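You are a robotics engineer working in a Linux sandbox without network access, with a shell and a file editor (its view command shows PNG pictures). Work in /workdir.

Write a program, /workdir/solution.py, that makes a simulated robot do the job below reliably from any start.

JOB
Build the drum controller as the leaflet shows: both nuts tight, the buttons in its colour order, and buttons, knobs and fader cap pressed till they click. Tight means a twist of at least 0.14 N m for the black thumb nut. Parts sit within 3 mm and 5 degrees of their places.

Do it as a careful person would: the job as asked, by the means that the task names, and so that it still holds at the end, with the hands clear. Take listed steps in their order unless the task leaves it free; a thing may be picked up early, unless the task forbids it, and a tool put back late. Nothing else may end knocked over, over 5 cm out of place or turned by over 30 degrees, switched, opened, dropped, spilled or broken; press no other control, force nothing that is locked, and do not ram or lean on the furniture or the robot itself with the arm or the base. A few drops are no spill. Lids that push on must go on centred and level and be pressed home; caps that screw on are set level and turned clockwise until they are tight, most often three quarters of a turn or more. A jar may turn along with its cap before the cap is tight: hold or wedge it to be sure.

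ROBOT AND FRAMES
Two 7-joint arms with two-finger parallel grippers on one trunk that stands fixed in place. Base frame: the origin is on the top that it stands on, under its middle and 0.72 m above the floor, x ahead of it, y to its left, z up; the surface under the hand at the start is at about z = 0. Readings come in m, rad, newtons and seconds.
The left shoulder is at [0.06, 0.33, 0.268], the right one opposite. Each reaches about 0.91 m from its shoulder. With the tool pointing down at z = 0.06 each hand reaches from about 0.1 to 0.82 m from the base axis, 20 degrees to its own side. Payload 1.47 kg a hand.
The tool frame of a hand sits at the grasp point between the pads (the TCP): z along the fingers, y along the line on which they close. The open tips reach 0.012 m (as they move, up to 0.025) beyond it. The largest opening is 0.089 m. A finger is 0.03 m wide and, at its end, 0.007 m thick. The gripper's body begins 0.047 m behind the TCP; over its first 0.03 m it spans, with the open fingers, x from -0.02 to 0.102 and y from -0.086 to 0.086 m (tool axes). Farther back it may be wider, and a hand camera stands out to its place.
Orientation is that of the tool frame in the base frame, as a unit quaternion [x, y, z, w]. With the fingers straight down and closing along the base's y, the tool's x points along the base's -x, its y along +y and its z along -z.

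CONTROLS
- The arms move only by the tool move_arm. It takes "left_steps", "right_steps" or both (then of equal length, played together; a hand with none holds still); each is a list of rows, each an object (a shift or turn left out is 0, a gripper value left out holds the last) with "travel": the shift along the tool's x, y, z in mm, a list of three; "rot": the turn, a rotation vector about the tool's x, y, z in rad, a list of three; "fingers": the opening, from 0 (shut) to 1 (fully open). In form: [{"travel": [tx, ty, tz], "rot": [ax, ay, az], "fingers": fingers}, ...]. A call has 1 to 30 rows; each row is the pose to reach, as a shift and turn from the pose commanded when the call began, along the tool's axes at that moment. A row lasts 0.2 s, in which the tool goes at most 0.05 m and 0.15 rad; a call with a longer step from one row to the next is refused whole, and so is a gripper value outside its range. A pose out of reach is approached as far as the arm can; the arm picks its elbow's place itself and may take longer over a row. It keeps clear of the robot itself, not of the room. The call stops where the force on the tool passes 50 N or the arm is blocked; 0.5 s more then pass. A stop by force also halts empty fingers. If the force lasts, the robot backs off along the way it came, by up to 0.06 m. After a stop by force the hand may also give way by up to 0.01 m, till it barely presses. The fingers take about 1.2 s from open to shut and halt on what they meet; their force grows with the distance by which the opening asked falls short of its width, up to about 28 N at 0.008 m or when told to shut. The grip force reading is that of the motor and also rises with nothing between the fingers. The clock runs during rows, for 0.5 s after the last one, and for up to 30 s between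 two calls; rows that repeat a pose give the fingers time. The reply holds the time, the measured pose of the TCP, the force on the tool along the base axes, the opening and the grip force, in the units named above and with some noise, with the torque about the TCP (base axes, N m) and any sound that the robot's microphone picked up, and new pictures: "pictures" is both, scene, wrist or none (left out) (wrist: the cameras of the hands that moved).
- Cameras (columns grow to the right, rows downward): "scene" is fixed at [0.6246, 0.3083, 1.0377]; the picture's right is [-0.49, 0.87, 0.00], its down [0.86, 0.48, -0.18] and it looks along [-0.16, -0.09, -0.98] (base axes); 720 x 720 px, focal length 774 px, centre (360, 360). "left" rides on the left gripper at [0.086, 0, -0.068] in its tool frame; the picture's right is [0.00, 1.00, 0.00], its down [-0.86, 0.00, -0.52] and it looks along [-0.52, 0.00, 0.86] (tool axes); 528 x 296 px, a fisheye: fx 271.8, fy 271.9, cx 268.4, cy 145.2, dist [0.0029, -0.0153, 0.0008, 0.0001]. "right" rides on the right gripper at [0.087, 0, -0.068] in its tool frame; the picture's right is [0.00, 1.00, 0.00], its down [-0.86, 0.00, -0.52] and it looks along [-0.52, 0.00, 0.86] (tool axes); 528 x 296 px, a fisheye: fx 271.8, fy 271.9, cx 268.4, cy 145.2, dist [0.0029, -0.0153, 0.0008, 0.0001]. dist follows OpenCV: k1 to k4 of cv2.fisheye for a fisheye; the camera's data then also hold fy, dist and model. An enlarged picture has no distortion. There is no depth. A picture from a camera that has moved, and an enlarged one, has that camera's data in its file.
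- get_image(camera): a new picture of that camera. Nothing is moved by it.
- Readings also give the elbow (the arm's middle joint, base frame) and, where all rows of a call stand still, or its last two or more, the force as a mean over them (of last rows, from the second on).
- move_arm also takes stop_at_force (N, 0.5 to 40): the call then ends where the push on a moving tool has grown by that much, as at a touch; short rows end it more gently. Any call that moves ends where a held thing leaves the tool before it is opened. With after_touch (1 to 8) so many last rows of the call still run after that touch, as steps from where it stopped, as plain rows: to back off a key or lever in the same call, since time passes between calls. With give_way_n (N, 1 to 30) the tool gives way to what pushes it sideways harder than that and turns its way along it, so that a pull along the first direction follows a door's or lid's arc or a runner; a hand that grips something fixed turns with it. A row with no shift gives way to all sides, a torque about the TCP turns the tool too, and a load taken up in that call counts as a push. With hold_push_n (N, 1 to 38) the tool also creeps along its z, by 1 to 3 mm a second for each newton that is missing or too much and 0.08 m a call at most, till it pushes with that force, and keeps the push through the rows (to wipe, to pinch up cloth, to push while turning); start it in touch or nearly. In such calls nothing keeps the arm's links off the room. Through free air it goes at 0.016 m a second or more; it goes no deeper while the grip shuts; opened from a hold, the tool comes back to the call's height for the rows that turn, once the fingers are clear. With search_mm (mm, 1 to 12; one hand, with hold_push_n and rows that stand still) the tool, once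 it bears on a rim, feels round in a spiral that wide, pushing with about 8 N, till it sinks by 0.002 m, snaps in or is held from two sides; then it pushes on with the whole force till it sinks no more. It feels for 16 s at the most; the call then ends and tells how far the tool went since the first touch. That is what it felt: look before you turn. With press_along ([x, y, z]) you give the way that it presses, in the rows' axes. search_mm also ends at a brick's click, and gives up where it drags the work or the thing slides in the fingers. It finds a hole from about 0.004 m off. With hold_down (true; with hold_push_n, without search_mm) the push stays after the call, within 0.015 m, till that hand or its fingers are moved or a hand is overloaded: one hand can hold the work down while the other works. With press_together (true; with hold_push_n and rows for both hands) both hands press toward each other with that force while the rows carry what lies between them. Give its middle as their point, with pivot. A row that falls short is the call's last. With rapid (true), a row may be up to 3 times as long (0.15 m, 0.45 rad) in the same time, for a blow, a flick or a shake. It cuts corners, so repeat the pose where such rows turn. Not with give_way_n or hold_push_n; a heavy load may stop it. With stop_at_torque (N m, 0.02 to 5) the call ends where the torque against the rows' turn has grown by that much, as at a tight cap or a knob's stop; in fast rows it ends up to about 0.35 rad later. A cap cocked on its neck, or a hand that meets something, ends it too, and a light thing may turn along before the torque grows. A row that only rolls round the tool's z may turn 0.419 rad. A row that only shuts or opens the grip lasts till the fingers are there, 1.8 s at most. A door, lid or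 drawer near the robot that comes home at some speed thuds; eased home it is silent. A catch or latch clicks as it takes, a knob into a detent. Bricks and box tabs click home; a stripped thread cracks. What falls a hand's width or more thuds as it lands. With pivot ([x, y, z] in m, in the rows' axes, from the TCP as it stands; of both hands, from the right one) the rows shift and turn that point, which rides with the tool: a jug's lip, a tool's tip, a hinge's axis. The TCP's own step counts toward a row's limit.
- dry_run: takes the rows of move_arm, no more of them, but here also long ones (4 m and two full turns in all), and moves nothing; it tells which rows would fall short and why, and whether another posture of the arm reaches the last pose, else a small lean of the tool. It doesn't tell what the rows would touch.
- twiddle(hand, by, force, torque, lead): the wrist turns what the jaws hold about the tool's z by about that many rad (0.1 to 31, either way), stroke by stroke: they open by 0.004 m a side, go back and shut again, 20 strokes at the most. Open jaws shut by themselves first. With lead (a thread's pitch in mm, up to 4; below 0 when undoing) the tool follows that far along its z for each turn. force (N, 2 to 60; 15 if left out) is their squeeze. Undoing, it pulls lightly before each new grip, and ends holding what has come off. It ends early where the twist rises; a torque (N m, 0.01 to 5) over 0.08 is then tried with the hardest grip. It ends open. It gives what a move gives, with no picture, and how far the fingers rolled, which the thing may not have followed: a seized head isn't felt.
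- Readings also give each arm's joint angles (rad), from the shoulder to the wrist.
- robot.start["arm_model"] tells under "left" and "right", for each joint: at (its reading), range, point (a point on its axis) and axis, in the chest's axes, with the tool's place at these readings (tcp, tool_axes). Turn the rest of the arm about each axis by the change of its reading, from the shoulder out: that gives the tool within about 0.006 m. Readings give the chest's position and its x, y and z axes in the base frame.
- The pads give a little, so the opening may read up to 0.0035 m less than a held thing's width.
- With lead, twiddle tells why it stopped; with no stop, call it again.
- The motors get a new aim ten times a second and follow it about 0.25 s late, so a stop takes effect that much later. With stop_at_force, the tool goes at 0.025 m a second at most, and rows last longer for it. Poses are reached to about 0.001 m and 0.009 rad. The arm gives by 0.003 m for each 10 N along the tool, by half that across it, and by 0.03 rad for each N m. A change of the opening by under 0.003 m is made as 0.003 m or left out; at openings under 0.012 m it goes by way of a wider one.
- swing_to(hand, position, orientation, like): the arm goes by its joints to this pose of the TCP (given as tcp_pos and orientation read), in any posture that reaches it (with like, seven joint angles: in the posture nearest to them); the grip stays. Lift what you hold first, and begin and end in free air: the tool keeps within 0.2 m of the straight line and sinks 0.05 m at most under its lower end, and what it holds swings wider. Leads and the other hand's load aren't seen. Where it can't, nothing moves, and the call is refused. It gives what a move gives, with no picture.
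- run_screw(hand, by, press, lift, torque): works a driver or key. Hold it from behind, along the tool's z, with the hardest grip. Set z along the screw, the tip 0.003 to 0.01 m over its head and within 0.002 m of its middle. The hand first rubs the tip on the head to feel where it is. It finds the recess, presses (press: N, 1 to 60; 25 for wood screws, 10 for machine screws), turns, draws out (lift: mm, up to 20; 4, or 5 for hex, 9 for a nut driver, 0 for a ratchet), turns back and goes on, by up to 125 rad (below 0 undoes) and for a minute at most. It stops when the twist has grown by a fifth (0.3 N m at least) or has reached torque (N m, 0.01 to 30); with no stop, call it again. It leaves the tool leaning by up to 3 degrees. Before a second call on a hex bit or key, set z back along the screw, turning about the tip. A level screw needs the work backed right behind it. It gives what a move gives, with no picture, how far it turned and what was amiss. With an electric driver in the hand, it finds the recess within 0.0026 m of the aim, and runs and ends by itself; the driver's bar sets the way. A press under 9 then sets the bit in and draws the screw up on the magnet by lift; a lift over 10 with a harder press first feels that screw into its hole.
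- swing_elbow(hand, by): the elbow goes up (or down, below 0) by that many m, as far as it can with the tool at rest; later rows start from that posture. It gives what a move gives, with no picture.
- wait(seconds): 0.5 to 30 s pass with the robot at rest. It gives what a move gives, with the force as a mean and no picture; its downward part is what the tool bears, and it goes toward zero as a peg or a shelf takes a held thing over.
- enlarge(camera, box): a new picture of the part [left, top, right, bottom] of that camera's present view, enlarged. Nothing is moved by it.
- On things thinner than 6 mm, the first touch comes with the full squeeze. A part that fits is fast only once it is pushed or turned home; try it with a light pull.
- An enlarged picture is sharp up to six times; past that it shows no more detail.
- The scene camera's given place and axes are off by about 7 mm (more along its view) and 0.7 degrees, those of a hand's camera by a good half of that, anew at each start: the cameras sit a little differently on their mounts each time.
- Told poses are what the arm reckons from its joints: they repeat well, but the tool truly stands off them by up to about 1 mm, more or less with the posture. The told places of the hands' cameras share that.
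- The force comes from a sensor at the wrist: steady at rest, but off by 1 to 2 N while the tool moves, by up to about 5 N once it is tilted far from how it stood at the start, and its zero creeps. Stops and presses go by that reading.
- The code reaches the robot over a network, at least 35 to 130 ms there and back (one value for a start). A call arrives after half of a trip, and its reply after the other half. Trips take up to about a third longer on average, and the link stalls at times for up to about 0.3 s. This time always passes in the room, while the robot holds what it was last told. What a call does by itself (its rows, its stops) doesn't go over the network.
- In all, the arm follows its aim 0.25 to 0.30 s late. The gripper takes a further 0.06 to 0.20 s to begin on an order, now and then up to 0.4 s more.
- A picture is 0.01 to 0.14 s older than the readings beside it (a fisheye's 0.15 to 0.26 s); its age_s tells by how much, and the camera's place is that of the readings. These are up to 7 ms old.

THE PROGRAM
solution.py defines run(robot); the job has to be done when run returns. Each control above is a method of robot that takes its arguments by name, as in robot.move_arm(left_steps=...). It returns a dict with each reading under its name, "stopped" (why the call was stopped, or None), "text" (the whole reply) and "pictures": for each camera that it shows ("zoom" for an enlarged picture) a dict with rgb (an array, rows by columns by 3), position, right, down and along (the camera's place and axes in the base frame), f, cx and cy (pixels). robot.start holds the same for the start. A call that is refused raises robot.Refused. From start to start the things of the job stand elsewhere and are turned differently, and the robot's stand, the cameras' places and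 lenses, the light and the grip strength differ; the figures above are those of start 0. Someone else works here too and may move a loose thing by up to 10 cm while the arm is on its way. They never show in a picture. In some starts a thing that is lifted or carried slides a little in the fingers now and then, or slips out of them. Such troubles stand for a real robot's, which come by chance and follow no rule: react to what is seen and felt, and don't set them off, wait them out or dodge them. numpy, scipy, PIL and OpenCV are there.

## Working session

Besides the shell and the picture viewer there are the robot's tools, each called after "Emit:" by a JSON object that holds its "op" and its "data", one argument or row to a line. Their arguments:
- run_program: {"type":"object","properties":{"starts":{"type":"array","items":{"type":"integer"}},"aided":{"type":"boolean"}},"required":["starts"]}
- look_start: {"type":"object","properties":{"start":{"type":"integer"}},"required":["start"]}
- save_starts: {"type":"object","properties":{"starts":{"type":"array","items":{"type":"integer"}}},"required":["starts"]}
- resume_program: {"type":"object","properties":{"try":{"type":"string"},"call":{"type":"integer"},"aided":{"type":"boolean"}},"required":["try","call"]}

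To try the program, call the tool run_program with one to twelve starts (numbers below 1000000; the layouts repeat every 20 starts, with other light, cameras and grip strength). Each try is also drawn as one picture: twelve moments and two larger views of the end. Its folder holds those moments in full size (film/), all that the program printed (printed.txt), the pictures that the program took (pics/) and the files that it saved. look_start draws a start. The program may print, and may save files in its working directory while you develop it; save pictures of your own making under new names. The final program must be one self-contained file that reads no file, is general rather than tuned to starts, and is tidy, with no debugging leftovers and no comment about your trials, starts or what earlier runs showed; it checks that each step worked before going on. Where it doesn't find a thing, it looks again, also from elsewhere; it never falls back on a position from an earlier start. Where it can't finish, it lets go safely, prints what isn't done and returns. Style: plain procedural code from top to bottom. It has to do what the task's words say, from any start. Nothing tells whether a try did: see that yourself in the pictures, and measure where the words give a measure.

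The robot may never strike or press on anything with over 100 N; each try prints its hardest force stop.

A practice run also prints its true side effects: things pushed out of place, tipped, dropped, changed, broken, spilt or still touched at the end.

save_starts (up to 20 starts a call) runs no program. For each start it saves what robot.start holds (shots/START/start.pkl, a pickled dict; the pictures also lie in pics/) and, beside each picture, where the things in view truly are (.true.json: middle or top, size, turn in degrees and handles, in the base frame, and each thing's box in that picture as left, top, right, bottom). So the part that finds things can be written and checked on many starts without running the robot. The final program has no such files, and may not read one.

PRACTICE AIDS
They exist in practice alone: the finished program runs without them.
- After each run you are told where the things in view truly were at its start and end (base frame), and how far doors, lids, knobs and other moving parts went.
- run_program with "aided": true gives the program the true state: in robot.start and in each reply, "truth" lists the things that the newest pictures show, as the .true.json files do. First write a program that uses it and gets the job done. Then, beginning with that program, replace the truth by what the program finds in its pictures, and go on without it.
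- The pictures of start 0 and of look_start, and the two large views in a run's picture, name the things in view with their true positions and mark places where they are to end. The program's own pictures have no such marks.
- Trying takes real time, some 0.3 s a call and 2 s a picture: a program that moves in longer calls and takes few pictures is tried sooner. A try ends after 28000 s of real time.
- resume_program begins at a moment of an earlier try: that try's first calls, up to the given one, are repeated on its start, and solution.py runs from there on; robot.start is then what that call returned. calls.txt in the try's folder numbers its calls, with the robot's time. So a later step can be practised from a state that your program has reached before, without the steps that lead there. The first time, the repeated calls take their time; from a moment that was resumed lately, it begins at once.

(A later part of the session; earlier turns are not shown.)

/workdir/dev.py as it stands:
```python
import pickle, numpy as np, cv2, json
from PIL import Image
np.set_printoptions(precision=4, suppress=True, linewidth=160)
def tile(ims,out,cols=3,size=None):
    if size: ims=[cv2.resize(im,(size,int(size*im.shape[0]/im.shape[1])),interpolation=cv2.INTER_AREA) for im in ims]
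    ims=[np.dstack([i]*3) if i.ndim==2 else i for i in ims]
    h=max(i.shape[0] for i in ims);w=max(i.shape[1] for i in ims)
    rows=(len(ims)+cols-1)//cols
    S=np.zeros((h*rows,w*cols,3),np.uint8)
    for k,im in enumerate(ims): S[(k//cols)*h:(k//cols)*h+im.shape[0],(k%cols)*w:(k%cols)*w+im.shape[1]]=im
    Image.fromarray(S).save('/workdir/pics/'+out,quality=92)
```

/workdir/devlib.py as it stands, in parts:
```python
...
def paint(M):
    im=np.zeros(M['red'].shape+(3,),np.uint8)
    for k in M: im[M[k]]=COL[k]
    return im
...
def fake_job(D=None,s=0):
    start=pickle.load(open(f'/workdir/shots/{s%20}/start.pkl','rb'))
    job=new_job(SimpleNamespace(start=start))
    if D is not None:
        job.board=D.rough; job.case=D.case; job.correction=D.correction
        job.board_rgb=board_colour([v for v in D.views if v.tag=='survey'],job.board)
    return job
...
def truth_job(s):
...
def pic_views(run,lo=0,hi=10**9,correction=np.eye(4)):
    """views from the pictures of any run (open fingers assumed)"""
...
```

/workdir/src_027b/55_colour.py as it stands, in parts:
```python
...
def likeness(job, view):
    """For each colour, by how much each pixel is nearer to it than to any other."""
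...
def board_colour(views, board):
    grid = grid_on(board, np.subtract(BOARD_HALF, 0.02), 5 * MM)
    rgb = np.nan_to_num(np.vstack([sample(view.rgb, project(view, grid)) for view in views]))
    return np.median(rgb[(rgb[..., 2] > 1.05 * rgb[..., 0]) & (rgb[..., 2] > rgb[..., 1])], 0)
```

Emit:
{"op": "run_program", "data": {
  "starts": [84,85,86,87,88,89,90,91,97,99,100,102],
  "aided": false
}}

```text
start 84: the program ran to its end; ended at 1481 s after 813 calls; force stops 0; side effects: none; picture: runs/028_start84/film.png
truly, at the start (base frame, m): controller case middle [0.447, 0.228, 0.035], turned -179.0 degrees; face plate middle [0.709, 0.234, 0.038], turned -179.0 degrees; black thumb nut middle [0.168, 0.351, 0.016], turned 179.0 degrees; black thumb nut middle [0.245, 0.387, 0.016], turned 121.0 degrees; red drum button middle [0.63, 0.35, 0.024], turned 0.0 degrees; red drum button middle [0.599, 0.424, 0.014], turned 3.0 degrees; yellow drum button middle [0.321, 0.357, 0.024], turned 97.0 degrees; white drum button middle [0.518, 0.339, 0.024], turned -143.0 degrees; blue drum button middle [0.313, 0.419, 0.014], turned -143.0 degrees; green drum button middle [0.403, 0.431, 0.014], turned 142.0 degrees; green drum button middle [0.676, 0.432, 0.014], turned -170.0 degrees; white drum button middle [0.237, 0.242, 0.024], turned 5.0 degrees; orange encoder knob middle [0.214, 0.329, 0.018], turned -87.0 degrees; orange encoder knob middle [0.174, 0.19, 0.018], turned 66.0 degrees; fader cap middle [0.318, 0.123, 0.017], turned 43.0 degrees; leaflet middle [0.544, -0.064, 0.133], turned -177.0 degrees
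truly, at the end (base frame, m): controller case middle [0.447, 0.228, 0.035], turned -179.0 degrees; face plate middle [0.447, 0.228, 0.06], turned -179.0 degrees; black thumb nut middle [0.349, 0.178, 0.055], turned 143.0 degrees; black thumb nut middle [0.547, 0.182, 0.055], turned 92.0 degrees; red drum button middle [0.51, 0.274, 0.045], turned -95.0 degrees; red drum button middle [0.468, 0.273, 0.045], turned -134.0 degrees; yellow drum button middle [0.426, 0.272, 0.045], turned 26.0 degrees; white drum button middle [0.384, 0.271, 0.045], turned -150.0 degrees; blue drum button middle [0.51, 0.232, 0.045], turned 63.0 degrees; green drum button middle [0.468, 0.231, 0.045], turned -79.0 degrees; green drum button middle [0.426, 0.23, 0.045], turned 118.0 degrees; white drum button middle [0.384, 0.229, 0.045], turned 33.0 degrees; orange encoder knob middle [0.508, 0.181, 0.059], turned -75.0 degrees; orange encoder knob middle [0.466, 0.181, 0.059], turned 167.0 degrees; fader cap middle [0.406, 0.179, 0.057], turned 2.0 degrees; blue work board middle [0.492, 0.254, 0.012], turned -179.0 degrees
The drum controller is built.

start 85: the program ran to its end; ended at 1378 s after 720 calls; force stops 0; side effects: none; picture: runs/028_start85/film.png
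truly, at the start (base frame, m): controller case middle [0.492, 0.161, 0.035], turned 177.0 degrees; face plate middle [0.753, 0.15, 0.038], turned 177.0 degrees; black thumb nut middle [0.287, 0.268, 0.016], turned 119.0 degrees; black thumb nut middle [0.229, 0.169, 0.016], turned 35.0 degrees; red drum button middle [0.309, 0.15, 0.024], turned -59.0 degrees; red drum button middle [0.77, 0.257, 0.024], turned -94.0 degrees; yellow drum button middle [0.211, 0.245, 0.024], turned 76.0 degrees; white drum button middle [0.558, 0.279, 0.024], turned 180.0 degrees; blue drum button middle [0.438, 0.363, 0.014], turned 108.0 degrees; green drum button middle [0.217, 0.293, 0.024], turned -174.0 degrees; green drum button middle [0.618, 0.36, 0.014], turned 167.0 degrees; white drum button middle [0.664, 0.352, 0.014], turned -168.0 degrees; orange encoder knob middle [0.327, 0.227, 0.018], turned 165.0 degrees; orange encoder knob middle [0.403, 0.354, 0.01], turned 1.0 degrees; fader cap middle [0.427, 0.053, 0.017], turned -105.0 degrees; leaflet middle [0.492, -0.129, 0.133], turned 163.0 degrees
truly, at the end (base frame, m): controller case middle [0.491, 0.162, 0.035], turned 177.0 degrees; face plate middle [0.492, 0.162, 0.06], turned 177.0 degrees; black thumb nut middle [0.588, 0.109, 0.055], turned 138.0 degrees; black thumb nut middle [0.39, 0.119, 0.055], turned 48.0 degrees; red drum button middle [0.515, 0.205, 0.045], turned -105.0 degrees; red drum button middle [0.557, 0.203, 0.045], turned 176.0 degrees; yellow drum button middle [0.473, 0.207, 0.045], turned 93.0 degrees; white drum button middle [0.429, 0.167, 0.045], turned 174.0 degrees; blue drum button middle [0.555, 0.161, 0.045], turned 99.0 degrees; green drum button middle [0.471, 0.165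, 0.045], turned -171.0 degrees; green drum button middle [0.513, 0.163, 0.045], turned -66.0 degrees; white drum button middle [0.431, 0.209, 0.045], turned 124.0 degrees; orange encoder knob middle [0.549, 0.111, 0.059], turned -138.0 degrees; orange encoder knob middle [0.507, 0.113, 0.059], turned -12.0 degrees; fader cap middle [0.447, 0.116, 0.057], turned -2.0 degrees; blue work board middle [0.538, 0.184, 0.012], turned 177.0 degrees
The drum controller is built.

start 86: the program ran to its end; ended at 1398 s after 732 calls; force stops 0; side effects: none; picture: runs/028_start86/film.png
truly, at the start (base frame, m): controller case middle [0.469, 0.222, 0.035], turned -175.0 degrees; face plate middle [0.73, 0.245, 0.038], turned -175.0 degrees; black thumb nut middle [0.207, 0.195, 0.016], turned 27.0 degrees; black thumb nut middle [0.177, 0.33, 0.016], turned -146.0 degrees; red drum button middle [0.381, 0.406, 0.014], turned -165.0 degrees; red drum button middle [0.671, 0.357, 0.024], turned -170.0 degrees; yellow drum button middle [0.298, 0.215, 0.024], turned 99.0 degrees; white drum button middle [0.589, 0.338, 0.024], turned 82.0 degrees; blue drum button middle [0.707, 0.41, 0.024], turned -78.0 degrees; green drum button middle [0.181, 0.271, 0.024], turned -155.0 degrees; green drum button middle [0.741, 0.355, 0.024], turned -139.0 degrees; white drum button middle [0.532, 0.424, 0.014], turned -26.0 degrees; orange encoder knob middle [0.226, 0.299, 0.018], turned -33.0 degrees; orange encoder knob middle [0.24, 0.262, 0.018], turned -98.0 degrees; fader cap middle [0.401, 0.104, 0.017], turned -132.0 degrees; leaflet middle [0.518, -0.048, 0.133], turned -167.0 degrees
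truly, at the end (base frame, m): controller case middle [0.469, 0.222, 0.035], turned -175.0 degrees; face plate middle [0.469, 0.222, 0.06], turned -175.0 degrees; black thumb nut middle [0.571, 0.182, 0.055], turned 75.0 degrees; black thumb nut middle [0.374, 0.166, 0.055], turned -155.0 degrees; red drum button middle [0.487, 0.267, 0.045], turned 36.0 degrees; red drum button middle [0.529, 0.271, 0.045], turned 106.0 degrees; yellow drum button middle [0.445, 0.264, 0.045], turned 57.0 degrees; white drum button middle [0.407, 0.219, 0.045], turned 72.0 degrees; blue drum button middle [0.532, 0.229, 0.045], turned -174.0 degrees; green drum button middle [0.448, 0.222, 0.045], turned 8.0 degrees; green drum button middle [0.49, 0.226, 0.045], turned 141.0 degrees; white drum button middle [0.403, 0.261, 0.045], turned 162.0 degrees; orange encoder knob middle [0.491, 0.176, 0.059], turned -11.0 degrees; orange encoder knob middle [0.532, 0.179, 0.059], turned 5.0 degrees; fader cap middle [0.431, 0.171, 0.057], turned -175.0 degrees; blue work board middle [0.512, 0.251, 0.012], turned -175.0 degrees
Mishap: the thumb nut is no longer where it was.
The drum controller is built.

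start 87: the program ran to its end; ended at 1252 s after 640 calls; force stops 0; side effects: none; picture: runs/028_start87/film.png
truly, at the start (base frame, m): controller case middle [0.489, 0.215, 0.035], turned -175.0 degrees; face plate middle [0.75, 0.237, 0.038], turned -175.0 degrees; black thumb nut middle [0.314, 0.255, 0.016], turned -175.0 degrees; black thumb nut middle [0.155, 0.229, 0.007], turned -150.0 degrees; red drum button middle [0.318, 0.206, 0.024], turned -127.0 degrees; red drum button middle [0.753, 0.405, 0.024], turned 107.0 degrees; yellow drum button middle [0.251, 0.354, 0.024], turned 54.0 degrees; white drum button middle [0.468, 0.384, 0.024], turned 156.0 degrees; blue drum button middle [0.292, 0.296, 0.024], turned 94.0 degrees; green drum button middle [0.409, 0.409, 0.014], turned 12.0 degrees; green drum button middle [0.77, 0.349, 0.024], turned -128.0 degrees; white drum button middle [0.644, 0.368, 0.024], turned 145.0 degrees; orange encoder knob middle [0.512, 0.407, 0.009], turned 97.0 degrees; orange encoder knob middle [0.238, 0.17, 0.018], turned -25.0 degrees; fader cap middle [0.354, 0.097, 0.017], turned -113.0 degrees; leaflet middle [0.616, -0.057, 0.133], turned -170.0 degrees
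truly, at the end (base frame, m): controller case middle [0.489, 0.215, 0.035], turned -175.0 degrees; face plate middle [0.489, 0.215, 0.06], turned -175.0 degrees; black thumb nut middle [0.591, 0.175, 0.055], turned -164.0 degrees; black thumb nut middle [0.394, 0.159, 0.055], turned 18.0 degrees; red drum button middle [0.548, 0.264, 0.045], turned 171.0 degrees; red drum button middle [0.506, 0.261, 0.045], turned 24.0 degrees; yellow drum button middle [0.464, 0.257, 0.045], turned 42.0 degrees; white drum button middle [0.426, 0.212, 0.045], turned 144.0 degrees; blue drum button middle [0.551, 0.222, 0.045], turned 16.0 degrees; green drum button middle [0.51, 0.219, 0.045], turned 174.0 degrees; green drum button middle [0.468, 0.215, 0.045], turned -133.0 degrees; white drum button middle [0.422, 0.254, 0.045], turned 133.0 degrees; orange encoder knob middle [0.553, 0.172, 0.059], turned 38.0 degrees; orange encoder knob middle [0.511, 0.169, 0.059], turned 71.0 degrees; fader cap middle [0.451, 0.164, 0.057], turned 5.0 degrees; blue work board middle [0.532, 0.243, 0.012], turned -175.0 degrees
The drum controller is built.

start 88: the program ran to its end; ended at 1388 s after 705 calls; force stops 0; side effects: none; picture: runs/028_start88/film.png
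truly, at the start (base frame, m): controller case middle [0.524, 0.14, 0.035], turned 172.0 degrees; face plate middle [0.783, 0.103, 0.038], turned 172.0 degrees; black thumb nut middle [0.277, 0.315, 0.016], turned -132.0 degrees; black thumb nut middle [0.48, 0.338, 0.011], turned 175.0 degrees; red drum button middle [0.393, 0.312, 0.024], turned 77.0 degrees; red drum button middle [0.808, 0.217, 0.024], turned -119.0 degrees; yellow drum button middle [0.258, 0.146, 0.024], turned -5.0 degrees; white drum button middle [0.647, 0.243, 0.024], turned 103.0 degrees; blue drum button middle [0.604, 0.281, 0.024], turned 175.0 degrees; green drum button middle [0.723, 0.318, 0.014], turned 172.0 degrees; green drum button middle [0.868, 0.26, 0.024], turned -89.0 degrees; white drum button middle [0.546, 0.3, 0.024], turned 170.0 degrees; orange encoder knob middle [0.369, 0.26, 0.018], turned 61.0 degrees; orange encoder knob middle [0.344, 0.2, 0.018], turned -145.0 degrees; fader cap middle [0.445, 0.048, 0.017], turned -81.0 degrees; leaflet middle [0.442, -0.151, 0.133], turned 168.0 degrees
truly, at the end (base frame, m): controller case middle [0.524, 0.141, 0.035], turned 171.0 degrees; face plate middle [0.524, 0.141, 0.06], turned 171.0 degrees; black thumb nut middle [0.419, 0.108, 0.055], turned -167.0 degrees; black thumb nut middle [0.615, 0.079, 0.055], turned -151.0 degrees; red drum button middle [0.593, 0.175, 0.045], turned -15.0 degrees; red drum button middle [0.552, 0.182, 0.045], turned 178.0 degrees; yellow drum button middle [0.51, 0.188, 0.045], turned 8.0 degrees; white drum button middle [0.468, 0.194, 0.045], turned 73.0 degrees; blue drum button middle [0.587, 0.134, 0.045], turned 79.0 degrees; green drum button middle [0.545, 0.14,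 0.045], turned 4.0 degrees; green drum button middle [0.504, 0.146, 0.045], turned -22.0 degrees; white drum button middle [0.462, 0.153, 0.045], turned 151.0 degrees; orange encoder knob middle [0.535, 0.091, 0.059], turned 117.0 degrees; orange encoder knob middle [0.576, 0.085, 0.059], turned -87.0 degrees; fader cap middle [0.475, 0.1, 0.057], turned -9.0 degrees; blue work board middle [0.572, 0.159, 0.012], turned 172.0 degrees
Mishap: the arm was stopped on its way.
Mishap: the orange knob does not show at its place.
Mishap: the orange knob does not show at its place.
Mishap: the orange knob does not show at its place.
Mishap: the orange knob does not show at its place.
The drum controller is built.

start 89: the program ran to its end; ended at 1252 s after 627 calls; force stops 0; side effects: none; picture: runs/028_start89/film.png
truly, at the start (base frame, m): controller case middle [0.506, 0.118, 0.035], turned 174.0 degrees; face plate middle [0.767, 0.089, 0.038], turned 174.0 degrees; black thumb nut middle [0.215, 0.099, 0.016], turned -38.0 degrees; black thumb nut middle [0.375, 0.258, 0.016], turned 96.0 degrees; red drum button middle [0.459, 0.318, 0.014], turned -21.0 degrees; red drum button middle [0.818, 0.219, 0.024], turned -106.0 degrees; yellow drum button middle [0.226, 0.272, 0.024], turned -155.0 degrees; white drum button middle [0.726, 0.241, 0.024], turned 162.0 degrees; blue drum button middle [0.24, 0.207, 0.024], turned -110.0 degrees; green drum button middle [0.335, 0.192, 0.024], turned 14.0 degrees; green drum button middle [0.41, 0.296, 0.024], turned -105.0 degrees; white drum button middle [0.637, 0.226, 0.024], turned 78.0 degrees; orange encoder knob middle [0.284, 0.341, 0.01], turned -179.0 degrees; orange encoder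 knob middle [0.239, 0.141, 0.018], turned 144.0 degrees; fader cap middle [0.287, 0.093, 0.017], turned 134.0 degrees; leaflet middle [0.451, -0.167, 0.133], turned 178.0 degrees
truly, at the end (base frame, m): controller case middle [0.507, 0.118, 0.035], turned 174.0 degrees; face plate middle [0.507, 0.118, 0.06], turned 174.0 degrees; black thumb nut middle [0.403, 0.081, 0.055], turned -19.0 degrees; black thumb nut middle [0.6, 0.059, 0.055], turned 110.0 degrees; red drum button middle [0.575, 0.155, 0.045], turned 109.0 degrees; red drum button middle [0.533, 0.16, 0.045], turned 103.0 degrees; yellow drum button middle [0.491, 0.164, 0.045], turned 164.0 degrees; white drum button middle [0.45, 0.169, 0.045], turned 151.0 degrees; blue drum button middle [0.57, 0.113, 0.045], turned -175.0 degrees; green drum button middle [0.528, 0.118, 0.045], turned -51.0 degrees; green drum button middle [0.487, 0.123, 0.045], turned -121.0 degrees; white drum button middle [0.445, 0.127, 0.045], turned 69.0 degrees; orange encoder knob middle [0.519, 0.068, 0.059], turned 91.0 degrees; orange encoder knob middle [0.561, 0.063, 0.059], turned -137.0 degrees; fader cap middle [0.46, 0.075, 0.057], turned 173.0 degrees; blue work board middle [0.554, 0.138, 0.012], turned 174.0 degrees
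The drum controller is built.

start 90: the program ran to its end; ended at 1710 s after 927 calls; force stops 0; side effects: none; picture: runs/028_start90/film.png
truly, at the start (base frame, m): controller case middle [0.483, 0.17, 0.035], turned 180.0 degrees; face plate middle [0.745, 0.168, 0.038], turned 180.0 degrees; black thumb nut middle [0.246, 0.182, 0.016], turned 73.0 degrees; black thumb nut middle [0.293, 0.193, 0.016], turned 108.0 degrees; red drum button middle [0.271, 0.368, 0.014], turned 170.0 degrees; red drum button middle [0.517, 0.364, 0.015], turned 20.0 degrees; yellow drum button middle [0.184, 0.181, 0.024], turned -12.0 degrees; white drum button middle [0.586, 0.359, 0.014], turned -12.0 degrees; blue drum button middle [0.354, 0.288, 0.024], turned -73.0 degrees; green drum button middle [0.668, 0.311, 0.024], turned 69.0 degrees; green drum button middle [0.822, 0.276, 0.024], turned 144.0 degrees; white drum button middle [0.466, 0.278, 0.024], turned -84.0 degrees; orange encoder knob middle [0.358, 0.363, 0.01], turned -178.0 degrees; orange encoder knob middle [0.192, 0.251, 0.018], turned 93.0 degrees; fader cap middle [0.241, 0.131, 0.017], turned 86.0 degrees; leaflet middle [0.405, -0.131, 0.133], turned 171.0 degrees
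truly, at the end (base frame, m): controller case middle [0.483, 0.169, 0.035], turned 179.0 degrees; face plate middle [0.483, 0.169, 0.06], turned 179.0 degrees; black thumb nut middle [0.383, 0.123, 0.055], turned 74.0 degrees; black thumb nut middle [0.581, 0.12, 0.055], turned 138.0 degrees; red drum button middle [0.505, 0.213, 0.045], turned 8.0 degrees; red drum button middle [0.547, 0.212, 0.045], turned -73.0 degrees; yellow drum button middle [0.463, 0.213, 0.045], turned -11.0 degrees; white drum button middle [0.421, 0.214, 0.045], turned 172.0 degrees; blue drum button middle [0.546, 0.17, 0.045], turned -160.0 degrees; green drum button middle [0.504, 0.171, 0.045], turned -101.0 degrees; green drum button middle [0.462, 0.171, 0.045], turned 134.0 degrees; white drum button middle [0.42, 0.172, 0.045], turned -92.0 degrees; orange encoder knob middle [0.542, 0.121, 0.059], turned 109.0 degrees; orange encoder knob middle [0.5, 0.121, 0.059], turned 173.0 degrees; fader cap middle [0.44, 0.122, 0.057], turned 179.0 degrees; blue work board middle [0.529, 0.194, 0.012], turned 180.0 degrees
Mishap: the arm was stopped on its way.
Mishap: the arm was stopped on its way.
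The drum controller is built.

start 91: the program ran to its end; ended at 1316 s after 692 calls; force stops 0; side effects: none; picture: runs/028_start91/film.png
truly, at the start (base frame, m): controller case middle [0.509, 0.138, 0.035], turned -98.0 degrees; face plate middle [0.771, 0.16, 0.038], turned 178.0 degrees; black thumb nut middle [0.559, 0.287, 0.016], turned -20.0 degrees; black thumb nut middle [0.281, 0.281, 0.016], turned -152.0 degrees; red drum button middle [0.393, 0.259, 0.024], turned -7.0 degrees; red drum button middle [0.782, 0.361, 0.014], turned -13.0 degrees; yellow drum button middle [0.234, 0.312, 0.024], turned -118.0 degrees; white drum button middle [0.487, 0.373, 0.014], turned 11.0 degrees; blue drum button middle [0.637, 0.324, 0.024], turned 112.0 degrees; green drum button middle [0.24, 0.197, 0.024], turned -24.0 degrees; green drum button middle [0.365, 0.165, 0.024], turned 87.0 degrees; white drum button middle [0.379, 0.317, 0.024], turned 25.0 degrees; orange encoder knob middle [0.237, 0.258, 0.018], turned 27.0 degrees; orange encoder knob middle [0.163, 0.195, 0.009], turned -146.0 degrees; fader cap middle [0.384, 0.038, 0.011], turned -2.0 degrees; leaflet middle [0.515, -0.154, 0.133], turned 166.0 degrees
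truly, at the end (base frame, m): controller case middle [0.509, 0.138, 0.035], turned -97.0 degrees; face plate middle [0.509, 0.137, 0.06], turned -97.0 degrees; black thumb nut middle [0.57, 0.23, 0.055], turned -160.0 degrees; black thumb nut middle [0.544, 0.033, 0.055], turned -148.0 degrees; red drum button middle [0.473, 0.205, 0.045], turned -6.0 degrees; red drum button middle [0.468, 0.164, 0.045], turned 148.0 degrees; yellow drum button middle [0.462, 0.122, 0.045], turned -117.0 degrees; white drum button middle [0.457, 0.08, 0.045], turned 50.0 degrees; blue drum button middle [0.515, 0.2, 0.045], turned 46.0 degrees; green drum button middle [0.504, 0.117, 0.045], turned 51.0 degrees; green drum button middle [0.509, 0.158, 0.045], turned 53.0 degrees; white drum button middle [0.499, 0.075, 0.045], turned 82.0 degrees; orange encoder knob middle [0.565, 0.191, 0.059], turned -24.0 degrees; orange encoder knob middle [0.559, 0.149, 0.059], turned 169.0 degrees; fader cap middle [0.552, 0.09, 0.057], turned 83.0 degrees; blue work board middle [0.556, 0.192, 0.012], turned 178.0 degrees
The drum controller is built.

start 97: the program ran to its end; ended at 1379 s after 711 calls; force stops 0; side effects: none; picture: runs/028_start97/film.png
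truly, at the start (base frame, m): controller case middle [0.48, 0.207, 0.035], turned -178.0 degrees; face plate middle [0.742, 0.218, 0.038], turned -178.0 degrees; black thumb nut middle [0.23, 0.294, 0.016], turned 58.0 degrees; black thumb nut middle [0.241, 0.403, 0.007], turned 169.0 degrees; red drum button middle [0.71, 0.333, 0.024], turned -132.0 degrees; red drum button middle [0.456, 0.343, 0.024], turned -156.0 degrees; yellow drum button middle [0.207, 0.242, 0.024], turned 132.0 degrees; white drum button middle [0.695, 0.415, 0.014], turned -174.0 degrees; blue drum button middle [0.559, 0.409, 0.014], turned -5.0 degrees; green drum button middle [0.291, 0.331, 0.024], turned -148.0 degrees; green drum button middle [0.801, 0.369, 0.024], turned -173.0 degrees; white drum button middle [0.511, 0.332, 0.024], turned 168.0 degrees; orange encoder knob middle [0.124, 0.245, 0.009], turned 60.0 degrees; orange encoder knob middle [0.358, 0.345, 0.018], turned 106.0 degrees; fader cap middle [0.329, 0.146, 0.017], turned 49.0 degrees; leaflet middle [0.519, -0.073, 0.133], turned 172.0 degrees
truly, at the end (base frame, m): controller case middle [0.477, 0.205, 0.035], turned -179.0 degrees; face plate middle [0.477, 0.205, 0.06], turned -179.0 degrees; black thumb nut middle [0.576, 0.159, 0.055], turned 93.0 degrees; black thumb nut middle [0.378, 0.156, 0.055], turned 52.0 degrees; red drum button middle [0.498, 0.25, 0.045], turned 148.0 degrees; red drum button middle [0.54, 0.25, 0.045], turned 112.0 degrees; yellow drum button middle [0.456, 0.249, 0.045], turned 157.0 degrees; white drum button middle [0.414, 0.248, 0.045], turned 92.0 degrees; blue drum button middle [0.54, 0.208, 0.045], turned 156.0 degrees; green drum button middle [0.498,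 0.208, 0.045], turned 133.0 degrees; green drum button middle [0.456, 0.207, 0.045], turned -178.0 degrees; white drum button middle [0.414, 0.206, 0.045], turned 157.0 degrees; orange encoder knob middle [0.495, 0.158, 0.059], turned -147.0 degrees; orange encoder knob middle [0.537, 0.158, 0.059], turned 141.0 degrees; fader cap middle [0.435, 0.157, 0.057], turned 2.0 degrees; blue work board middle [0.524, 0.233, 0.012], turned -178.0 degrees
The drum controller is built.

start 99: the program ran to its end; ended at 1456 s after 768 calls; force stops 0; side effects: none; picture: runs/028_start99/film.png
truly, at the start (base frame, m): controller case middle [0.497, 0.154, 0.035], turned 175.0 degrees; face plate middle [0.758, 0.13, 0.038], turned 175.0 degrees; black thumb nut middle [0.474, 0.341, 0.009], turned 168.0 degrees; black thumb nut middle [0.298, 0.362, 0.007], turned -45.0 degrees; red drum button middle [0.245, 0.262, 0.024], turned 46.0 degrees; red drum button middle [0.603, 0.276, 0.024], turned -123.0 degrees; yellow drum button middle [0.325, 0.213, 0.024], turned 27.0 degrees; white drum button middle [0.542, 0.28, 0.024], turned -5.0 degrees; blue drum button middle [0.677, 0.341, 0.014], turned 170.0 degrees; green drum button middle [0.314, 0.139, 0.024], turned 45.0 degrees; green drum button middle [0.821, 0.317, 0.014], turned -7.0 degrees; white drum button middle [0.396, 0.295, 0.024], turned -42.0 degrees; orange encoder knob middle [0.365, 0.366, 0.01], turned 161.0 degrees; orange encoder knob middle [0.215, 0.206, 0.018], turned -160.0 degrees; fader cap middle [0.347, 0.079, 0.017], turned -60.0 degrees; leaflet middle [0.461, -0.157, 0.133], turned 179.0 degrees
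truly, at the end (base frame, m): controller case middle [0.497, 0.154, 0.035], turned 174.0 degrees; face plate middle [0.497, 0.155, 0.06], turned 174.0 degrees; black thumb nut middle [0.591, 0.097, 0.055], turned 63.0 degrees; black thumb nut middle [0.394, 0.116, 0.055], turned -165.0 degrees; red drum button middle [0.522, 0.197, 0.045], turned -27.0 degrees; red drum button middle [0.564, 0.192, 0.045], turned 146.0 degrees; yellow drum button middle [0.48, 0.201, 0.045], turned 42.0 degrees; white drum button middle [0.438, 0.205, 0.045], turned -18.0 degrees; blue drum button middle [0.56, 0.151, 0.045], turned -52.0 degrees; green drum button middle [0.518, 0.155, 0.045], turned 150.0 degrees; green drum button middle [0.476, 0.159, 0.045], turned -180.0 degrees; white drum button middle [0.434, 0.163, 0.045], turned -51.0 degrees; orange encoder knob middle [0.552, 0.1, 0.059], turned -20.0 degrees; orange encoder knob middle [0.51, 0.105, 0.059], turned -86.0 degrees; fader cap middle [0.451, 0.111, 0.057], turned 174.0 degrees; blue work board middle [0.545, 0.174, 0.012], turned 175.0 degrees
Mishap: the arm was stopped on its way.
The drum controller is built.

start 100: the program ran to its end; ended at 1355 s after 690 calls; force stops 0; side effects: none; picture: runs/028_start100/film.png
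truly, at the start (base frame, m): controller case middle [0.51, 0.133, 0.035], turned 175.0 degrees; face plate middle [0.771, 0.11, 0.038], turned 175.0 degrees; black thumb nut middle [0.325, 0.337, 0.011], turned 176.0 degrees; black thumb nut middle [0.352, 0.123, 0.016], turned 65.0 degrees; red drum button middle [0.467, 0.297, 0.024], turned -108.0 degrees; red drum button middle [0.797, 0.262, 0.024], turned -152.0 degrees; yellow drum button middle [0.308, 0.209, 0.024], turned 6.0 degrees; white drum button middle [0.642, 0.274, 0.024], turned 155.0 degrees; blue drum button middle [0.588, 0.287, 0.024], turned 10.0 degrees; green drum button middle [0.384, 0.289, 0.024], turned 21.0 degrees; green drum button middle [0.694, 0.278, 0.024], turned -141.0 degrees; white drum button middle [0.512, 0.267, 0.024], turned 175.0 degrees; orange encoder knob middle [0.208, 0.117, 0.018], turned 126.0 degrees; orange encoder knob middle [0.236, 0.231, 0.018], turned 108.0 degrees; fader cap middle [0.355, 0.04, 0.017], turned -129.0 degrees; leaflet middle [0.387, -0.169, 0.133], turned 169.0 degrees
truly, at the end (base frame, m): controller case middle [0.51, 0.134, 0.035], turned 175.0 degrees; face plate middle [0.51, 0.134, 0.06], turned 175.0 degrees; black thumb nut middle [0.407, 0.095, 0.055], turned 102.0 degrees; black thumb nut middle [0.604, 0.077, 0.055], turned 83.0 degrees; red drum button middle [0.577, 0.172, 0.045], turned 163.0 degrees; red drum button middle [0.536, 0.176, 0.045], turned 95.0 degrees; yellow drum button middle [0.494, 0.18, 0.045], turned 18.0 degrees; white drum button middle [0.452, 0.184, 0.045], turned 149.0 degrees; blue drum button middle [0.573, 0.13, 0.045], turned -84.0 degrees; green drum button middle [0.532, 0.134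, 0.045], turned -57.0 degrees; green drum button middle [0.49, 0.138, 0.045], turned -152.0 degrees; white drum button middle [0.448, 0.142, 0.045], turned 165.0 degrees; orange encoder knob middle [0.566, 0.08, 0.059], turned -153.0 degrees; orange encoder knob middle [0.524, 0.084, 0.059], turned -173.0 degrees; fader cap middle [0.464, 0.09, 0.057], turned -5.0 degrees; blue work board middle [0.557, 0.154, 0.012], turned 175.0 degrees
Mishap: the orange knob does not show at its place.
Mishap: the orange knob does not show at its place.
Mishap: the orange knob does not show at its place.
Mishap: the orange knob does not show at its place.
Mishap: the orange knob does not show at its place.
Mishap: the orange knob does not show at its place.
Mishap: the orange knob does not show at its place.
Mishap: the orange knob does not show at its place.
Not done: check the finished controller.

start 102: the program ran to its end; ended at 1622 s after 862 calls; force stops 0; side effects: none; picture: runs/028_start102/film.png
truly, at the start (base frame, m): controller case middle [0.492, 0.131, 0.035], turned -104.0 degrees; face plate middle [0.713, 0.113, 0.038], turned 171.0 degrees; black thumb nut middle [0.149, 0.245, 0.011], turned 81.0 degrees; black thumb nut middle [0.254, 0.153, 0.016], turned -6.0 degrees; red drum button middle [0.264, 0.234, 0.024], turned 117.0 degrees; red drum button middle [0.752, 0.255, 0.024], turned 134.0 degrees; yellow drum button middle [0.322, 0.304, 0.024], turned 19.0 degrees; white drum button middle [0.387, 0.22, 0.024], turned -45.0 degrees; blue drum button middle [0.651, 0.273, 0.024], turned 62.0 degrees; green drum button middle [0.22, 0.3, 0.024], turned -129.0 degrees; green drum button middle [0.517, 0.34, 0.014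], turned -176.0 degrees; white drum button middle [0.467, 0.289, 0.024], turned 171.0 degrees; orange encoder knob middle [0.35, 0.162, 0.018], turned -79.0 degrees; orange encoder knob middle [0.263, 0.355, 0.018], turned -179.0 degrees; fader cap middle [0.346, 0.072, 0.017], turned -139.0 degrees; blue work board middle [0.503, 0.173, 0.012], turned 171.0 degrees
truly, at the end (base frame, m): controller case middle [0.491, 0.13, 0.035], turned -105.0 degrees; face plate middle [0.491, 0.13, 0.06], turned -105.0 degrees; black thumb nut middle [0.513, 0.022, 0.055], turned 107.0 degrees; black thumb nut middle [0.563, 0.214, 0.055], turned -71.0 degrees; red drum button middle [0.465, 0.202, 0.045], turned 128.0 degrees; red drum button middle [0.454, 0.162, 0.045], turned 112.0 degrees; yellow drum button middle [0.443, 0.121, 0.045], turned 25.0 degrees; white drum button middle [0.473, 0.07, 0.045], turned 18.0 degrees; blue drum button middle [0.505, 0.192, 0.045], turned -3.0 degrees; green drum button middle [0.484, 0.11, 0.045], turned -84.0 degrees; green drum button middle [0.495, 0.151, 0.045], turned -15.0 degrees; white drum button middle [0.433, 0.08, 0.045], turned 155.0 degrees; orange encoder knob middle [0.553, 0.176, 0.059], turned -131.0 degrees; orange encoder knob middle [0.542, 0.135, 0.059], turned 89.0 degrees; fader cap middle [0.527, 0.077, 0.057], turned -105.0 degrees; blue work board middle [0.504, 0.173, 0.012], turned 171.0 degrees
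Mishap: the arm was stopped on its way.
The drum controller is built.
```

```bash
cd /workdir; cp solution.py solution_028.py; cp -r src src_028; head -5 runs/028_start88/calls.txt | cut -c1-300; for s in 88 90 99 102; do echo == $s; grep -n -i "swing" runs/028_start$s/calls.txt | grep -i "stop" | cut -c1-400; done; ls runs/028_start100; ls runs/028_start100/pics | sort -n | tail -8
```

```text
1 1.2 s move_arm
2 3.1 s swing_to
3 3.2 s get_image
4 7.2 s swing_to
5 8.8 s wait
== 88
== 90
== 99
== 102
calls.txt
film
film.png
pics
printed.txt
solution.py
727_zoom.json
727_zoom.png
732_zoom.json
732_zoom.png
738_zoom.json
738_zoom.png
742_zoom.json
742_zoom.png
```

View /workdir/runs/028_start100/film.png

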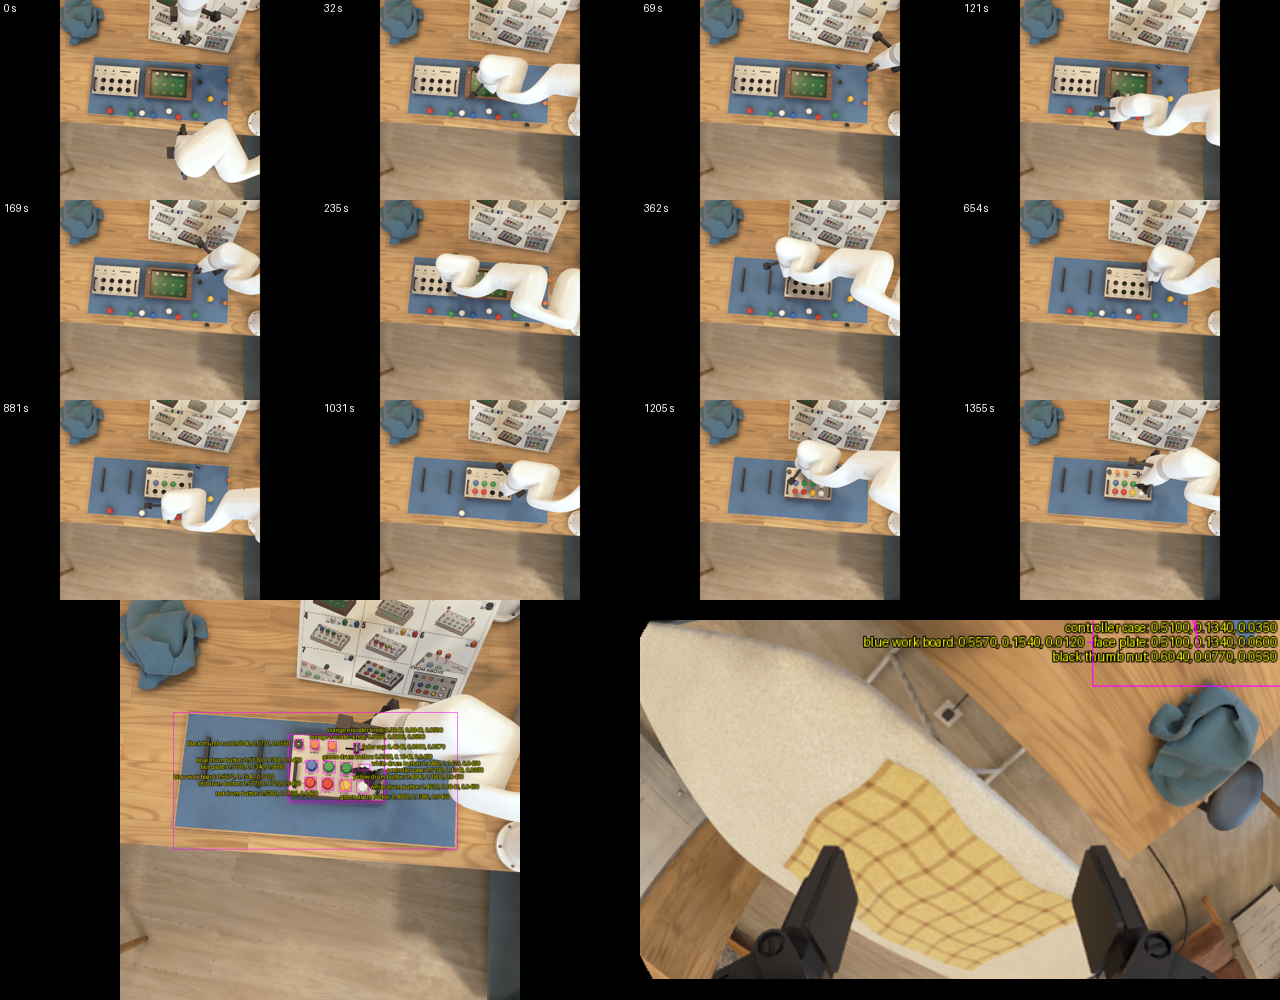

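```bash
cd /workdir && cat > exp/fin1.py <<'E'
from devlib import *
ims=[]
for s in (100,88):
    run=f'028_start{s}'
    V=pic_views(run)
    job=fake_job(None,s); tj,_=truth_job(s%20)
    job.board=tj.board
    job.board_rgb=board_colour(V[8:16],job.board)
    v=V[-2]
    L=likeness(job,v)
    ims+=[v.rgb.astype(np.uint8),paint({k:L[k]>0 for k in L})]
    print(s,job.board_rgb,[x.call for x in V[-9:]])
tile(ims,'fin1.png',2,640)
E
python3 -c "exec(open('exp/fin1.py').read())"; cat runs/028_start99/printed.txt; ls runs/028_start99/film | head -3; grep -c . runs/028_start99/calls.txt; grep -h "swing_to" runs/0[12]*/log.txt | grep '\*' | cut -c1-260 | head -20
```

```text
100 [123.332  145.2617 170.625 ] [701, 707, 711, 717, 721, 727, 732, 738, 742]
88 [122.623  144.3613 173.1504] [719, 725, 729, 735, 739, 745, 749, 755, 759]
Mishap: the arm was stopped on its way.
The drum controller is built.
00_0s.png
01_33s.png
02_72s.png
768
```

View /workdir/pics/fin1.png

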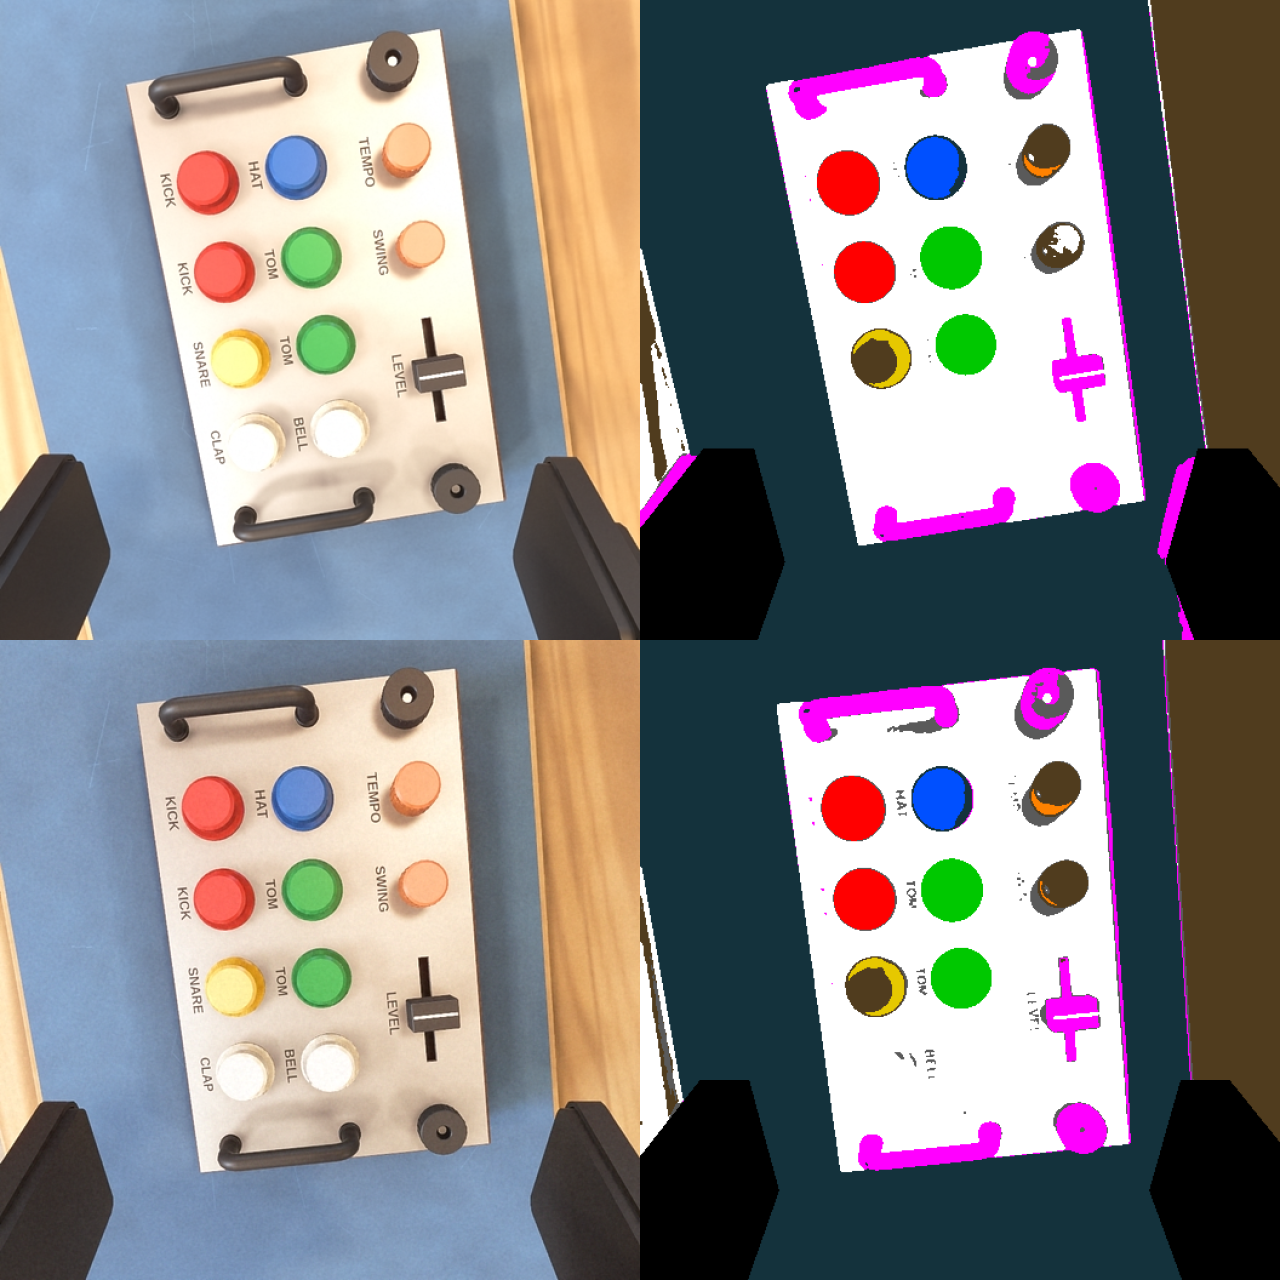

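```bash
cd /workdir && grep -h -B3 "arm was stopped" runs/0[12]*/log.txt | cut -c1-250 | head -30; python3 - <<'E'
for s in (88,90,99,102):
    C=[l.split() for l in open(f'/workdir/runs/028_start{s}/calls.txt')]
    N=[c[3][0] for c in C]; S=''.join(N)
    import re
    for m in re.finditer('swmms+wem',S): print(s,C[m.start()][:2],S[m.start()-14:m.start()],'|',S[m.start():m.start()+60])
E
```

```text
88 ['186', '309.5'] emmswemswemmms | swmmswemswesswesweswesweswesweswesswesweswemswemmemssweemwmt
90 ['336', '806.6'] mmmmmmsswemmem | swmmswemswesweswesweswesweswesweswesswessweswemsswemmmssswmm
90 ['693', '1356.6'] mmmmmswemmmsss | swmmswemswesweswesweswesweswesweswesswesswesswesswesswemssss
99 ['331', '805.8'] mmmmmmsswemmem | swmmswemswesswesweswesweswesweswesweswesweswemssswemmmsssswm
102 ['380', '721.8'] weswemswemmems | swmmswemsweswesweswesweswesweswessweswesweswemswemmmsswmmmms
```

```bash
cd /workdir && cat > exp/st1.py <<'E'
from devlib import *
ims=[]
for s,call in ((88,186),(90,336),(90,693),(99,331),(102,380)):
    run=f'028_start{s}'
    C=[l.split() for l in open(f'runs/{run}/calls.txt')]
    E=[int(c[0]) for c in C if c[3]=='enlarge']
    F=sorted(glob.glob(f'runs/{run}/pics/*_zoom.png'),key=lambda f:int(f.split('/')[-1].split('_')[0]))
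    print(s,len(E),len(F),[c[:2]+c[3:] for c in C[call-5:call+2]])
    i=sum(e<call for e in E)
    for k in (i-2,i-1,i,i+1,i+3):
        im=np.array(Image.open(F[k]).convert('RGB')); cv2.putText(im,f'{s}:{E[k]}',(5,30),0,1,(255,255,0),2); ims.append(im)
tile(ims,'st1.png',5,300)
E
python3 -c "exec(open('exp/st1.py').read())"
```

```text
88 139 139 [['182', '301.1', 'move_arm'], ['183', '302.3', 'move_arm'], ['184', '303.9', 'move_arm'], ['185', '306.9', 'swing_to'], ['186', '309.5', 'swing_to'], ['187', '311.1', 'wait'], ['188', '312.1', 'move_arm']]
90 185 185 [['332', '801.6', 'move_arm'], ['333', '803.1', 'move_arm'], ['334', '803.2', 'enlarge'], ['335', '804.8', 'move_arm'], ['336', '806.6', 'swing_to'], ['337', '808.2', 'wait'], ['338', '809.2', 'move_arm']]
90 185 185 [['689', '1351.4', 'move_arm'], ['690', '1352.6', 'swing_to'], ['691', '1354.3', 'swing_to'], ['692', '1356.0', 'swing_to'], ['693', '1356.6', 'swing_to'], ['694', '1358.2', 'wait'], ['695', '1359.5', 'move_arm']]
99 148 148 [['327', '801.0', 'move_arm'], ['328', '802.4', 'move_arm'], ['329', '802.4', 'enlarge'], ['330', '804.0', 'move_arm'], ['331', '805.8', 'swing_to'], ['332', '807.3', 'wait'], ['333', '808.5', 'move_arm']]
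102 186 186 [['376', '717.0', 'move_arm'], ['377', '717.1', 'enlarge'], ['378', '718.8', 'move_arm'], ['379', '720.2', 'swing_to'], ['380', '721.8', 'swing_to'], ['381', '723.4', 'wait'], ['382', '724.6', 'move_arm']]
```

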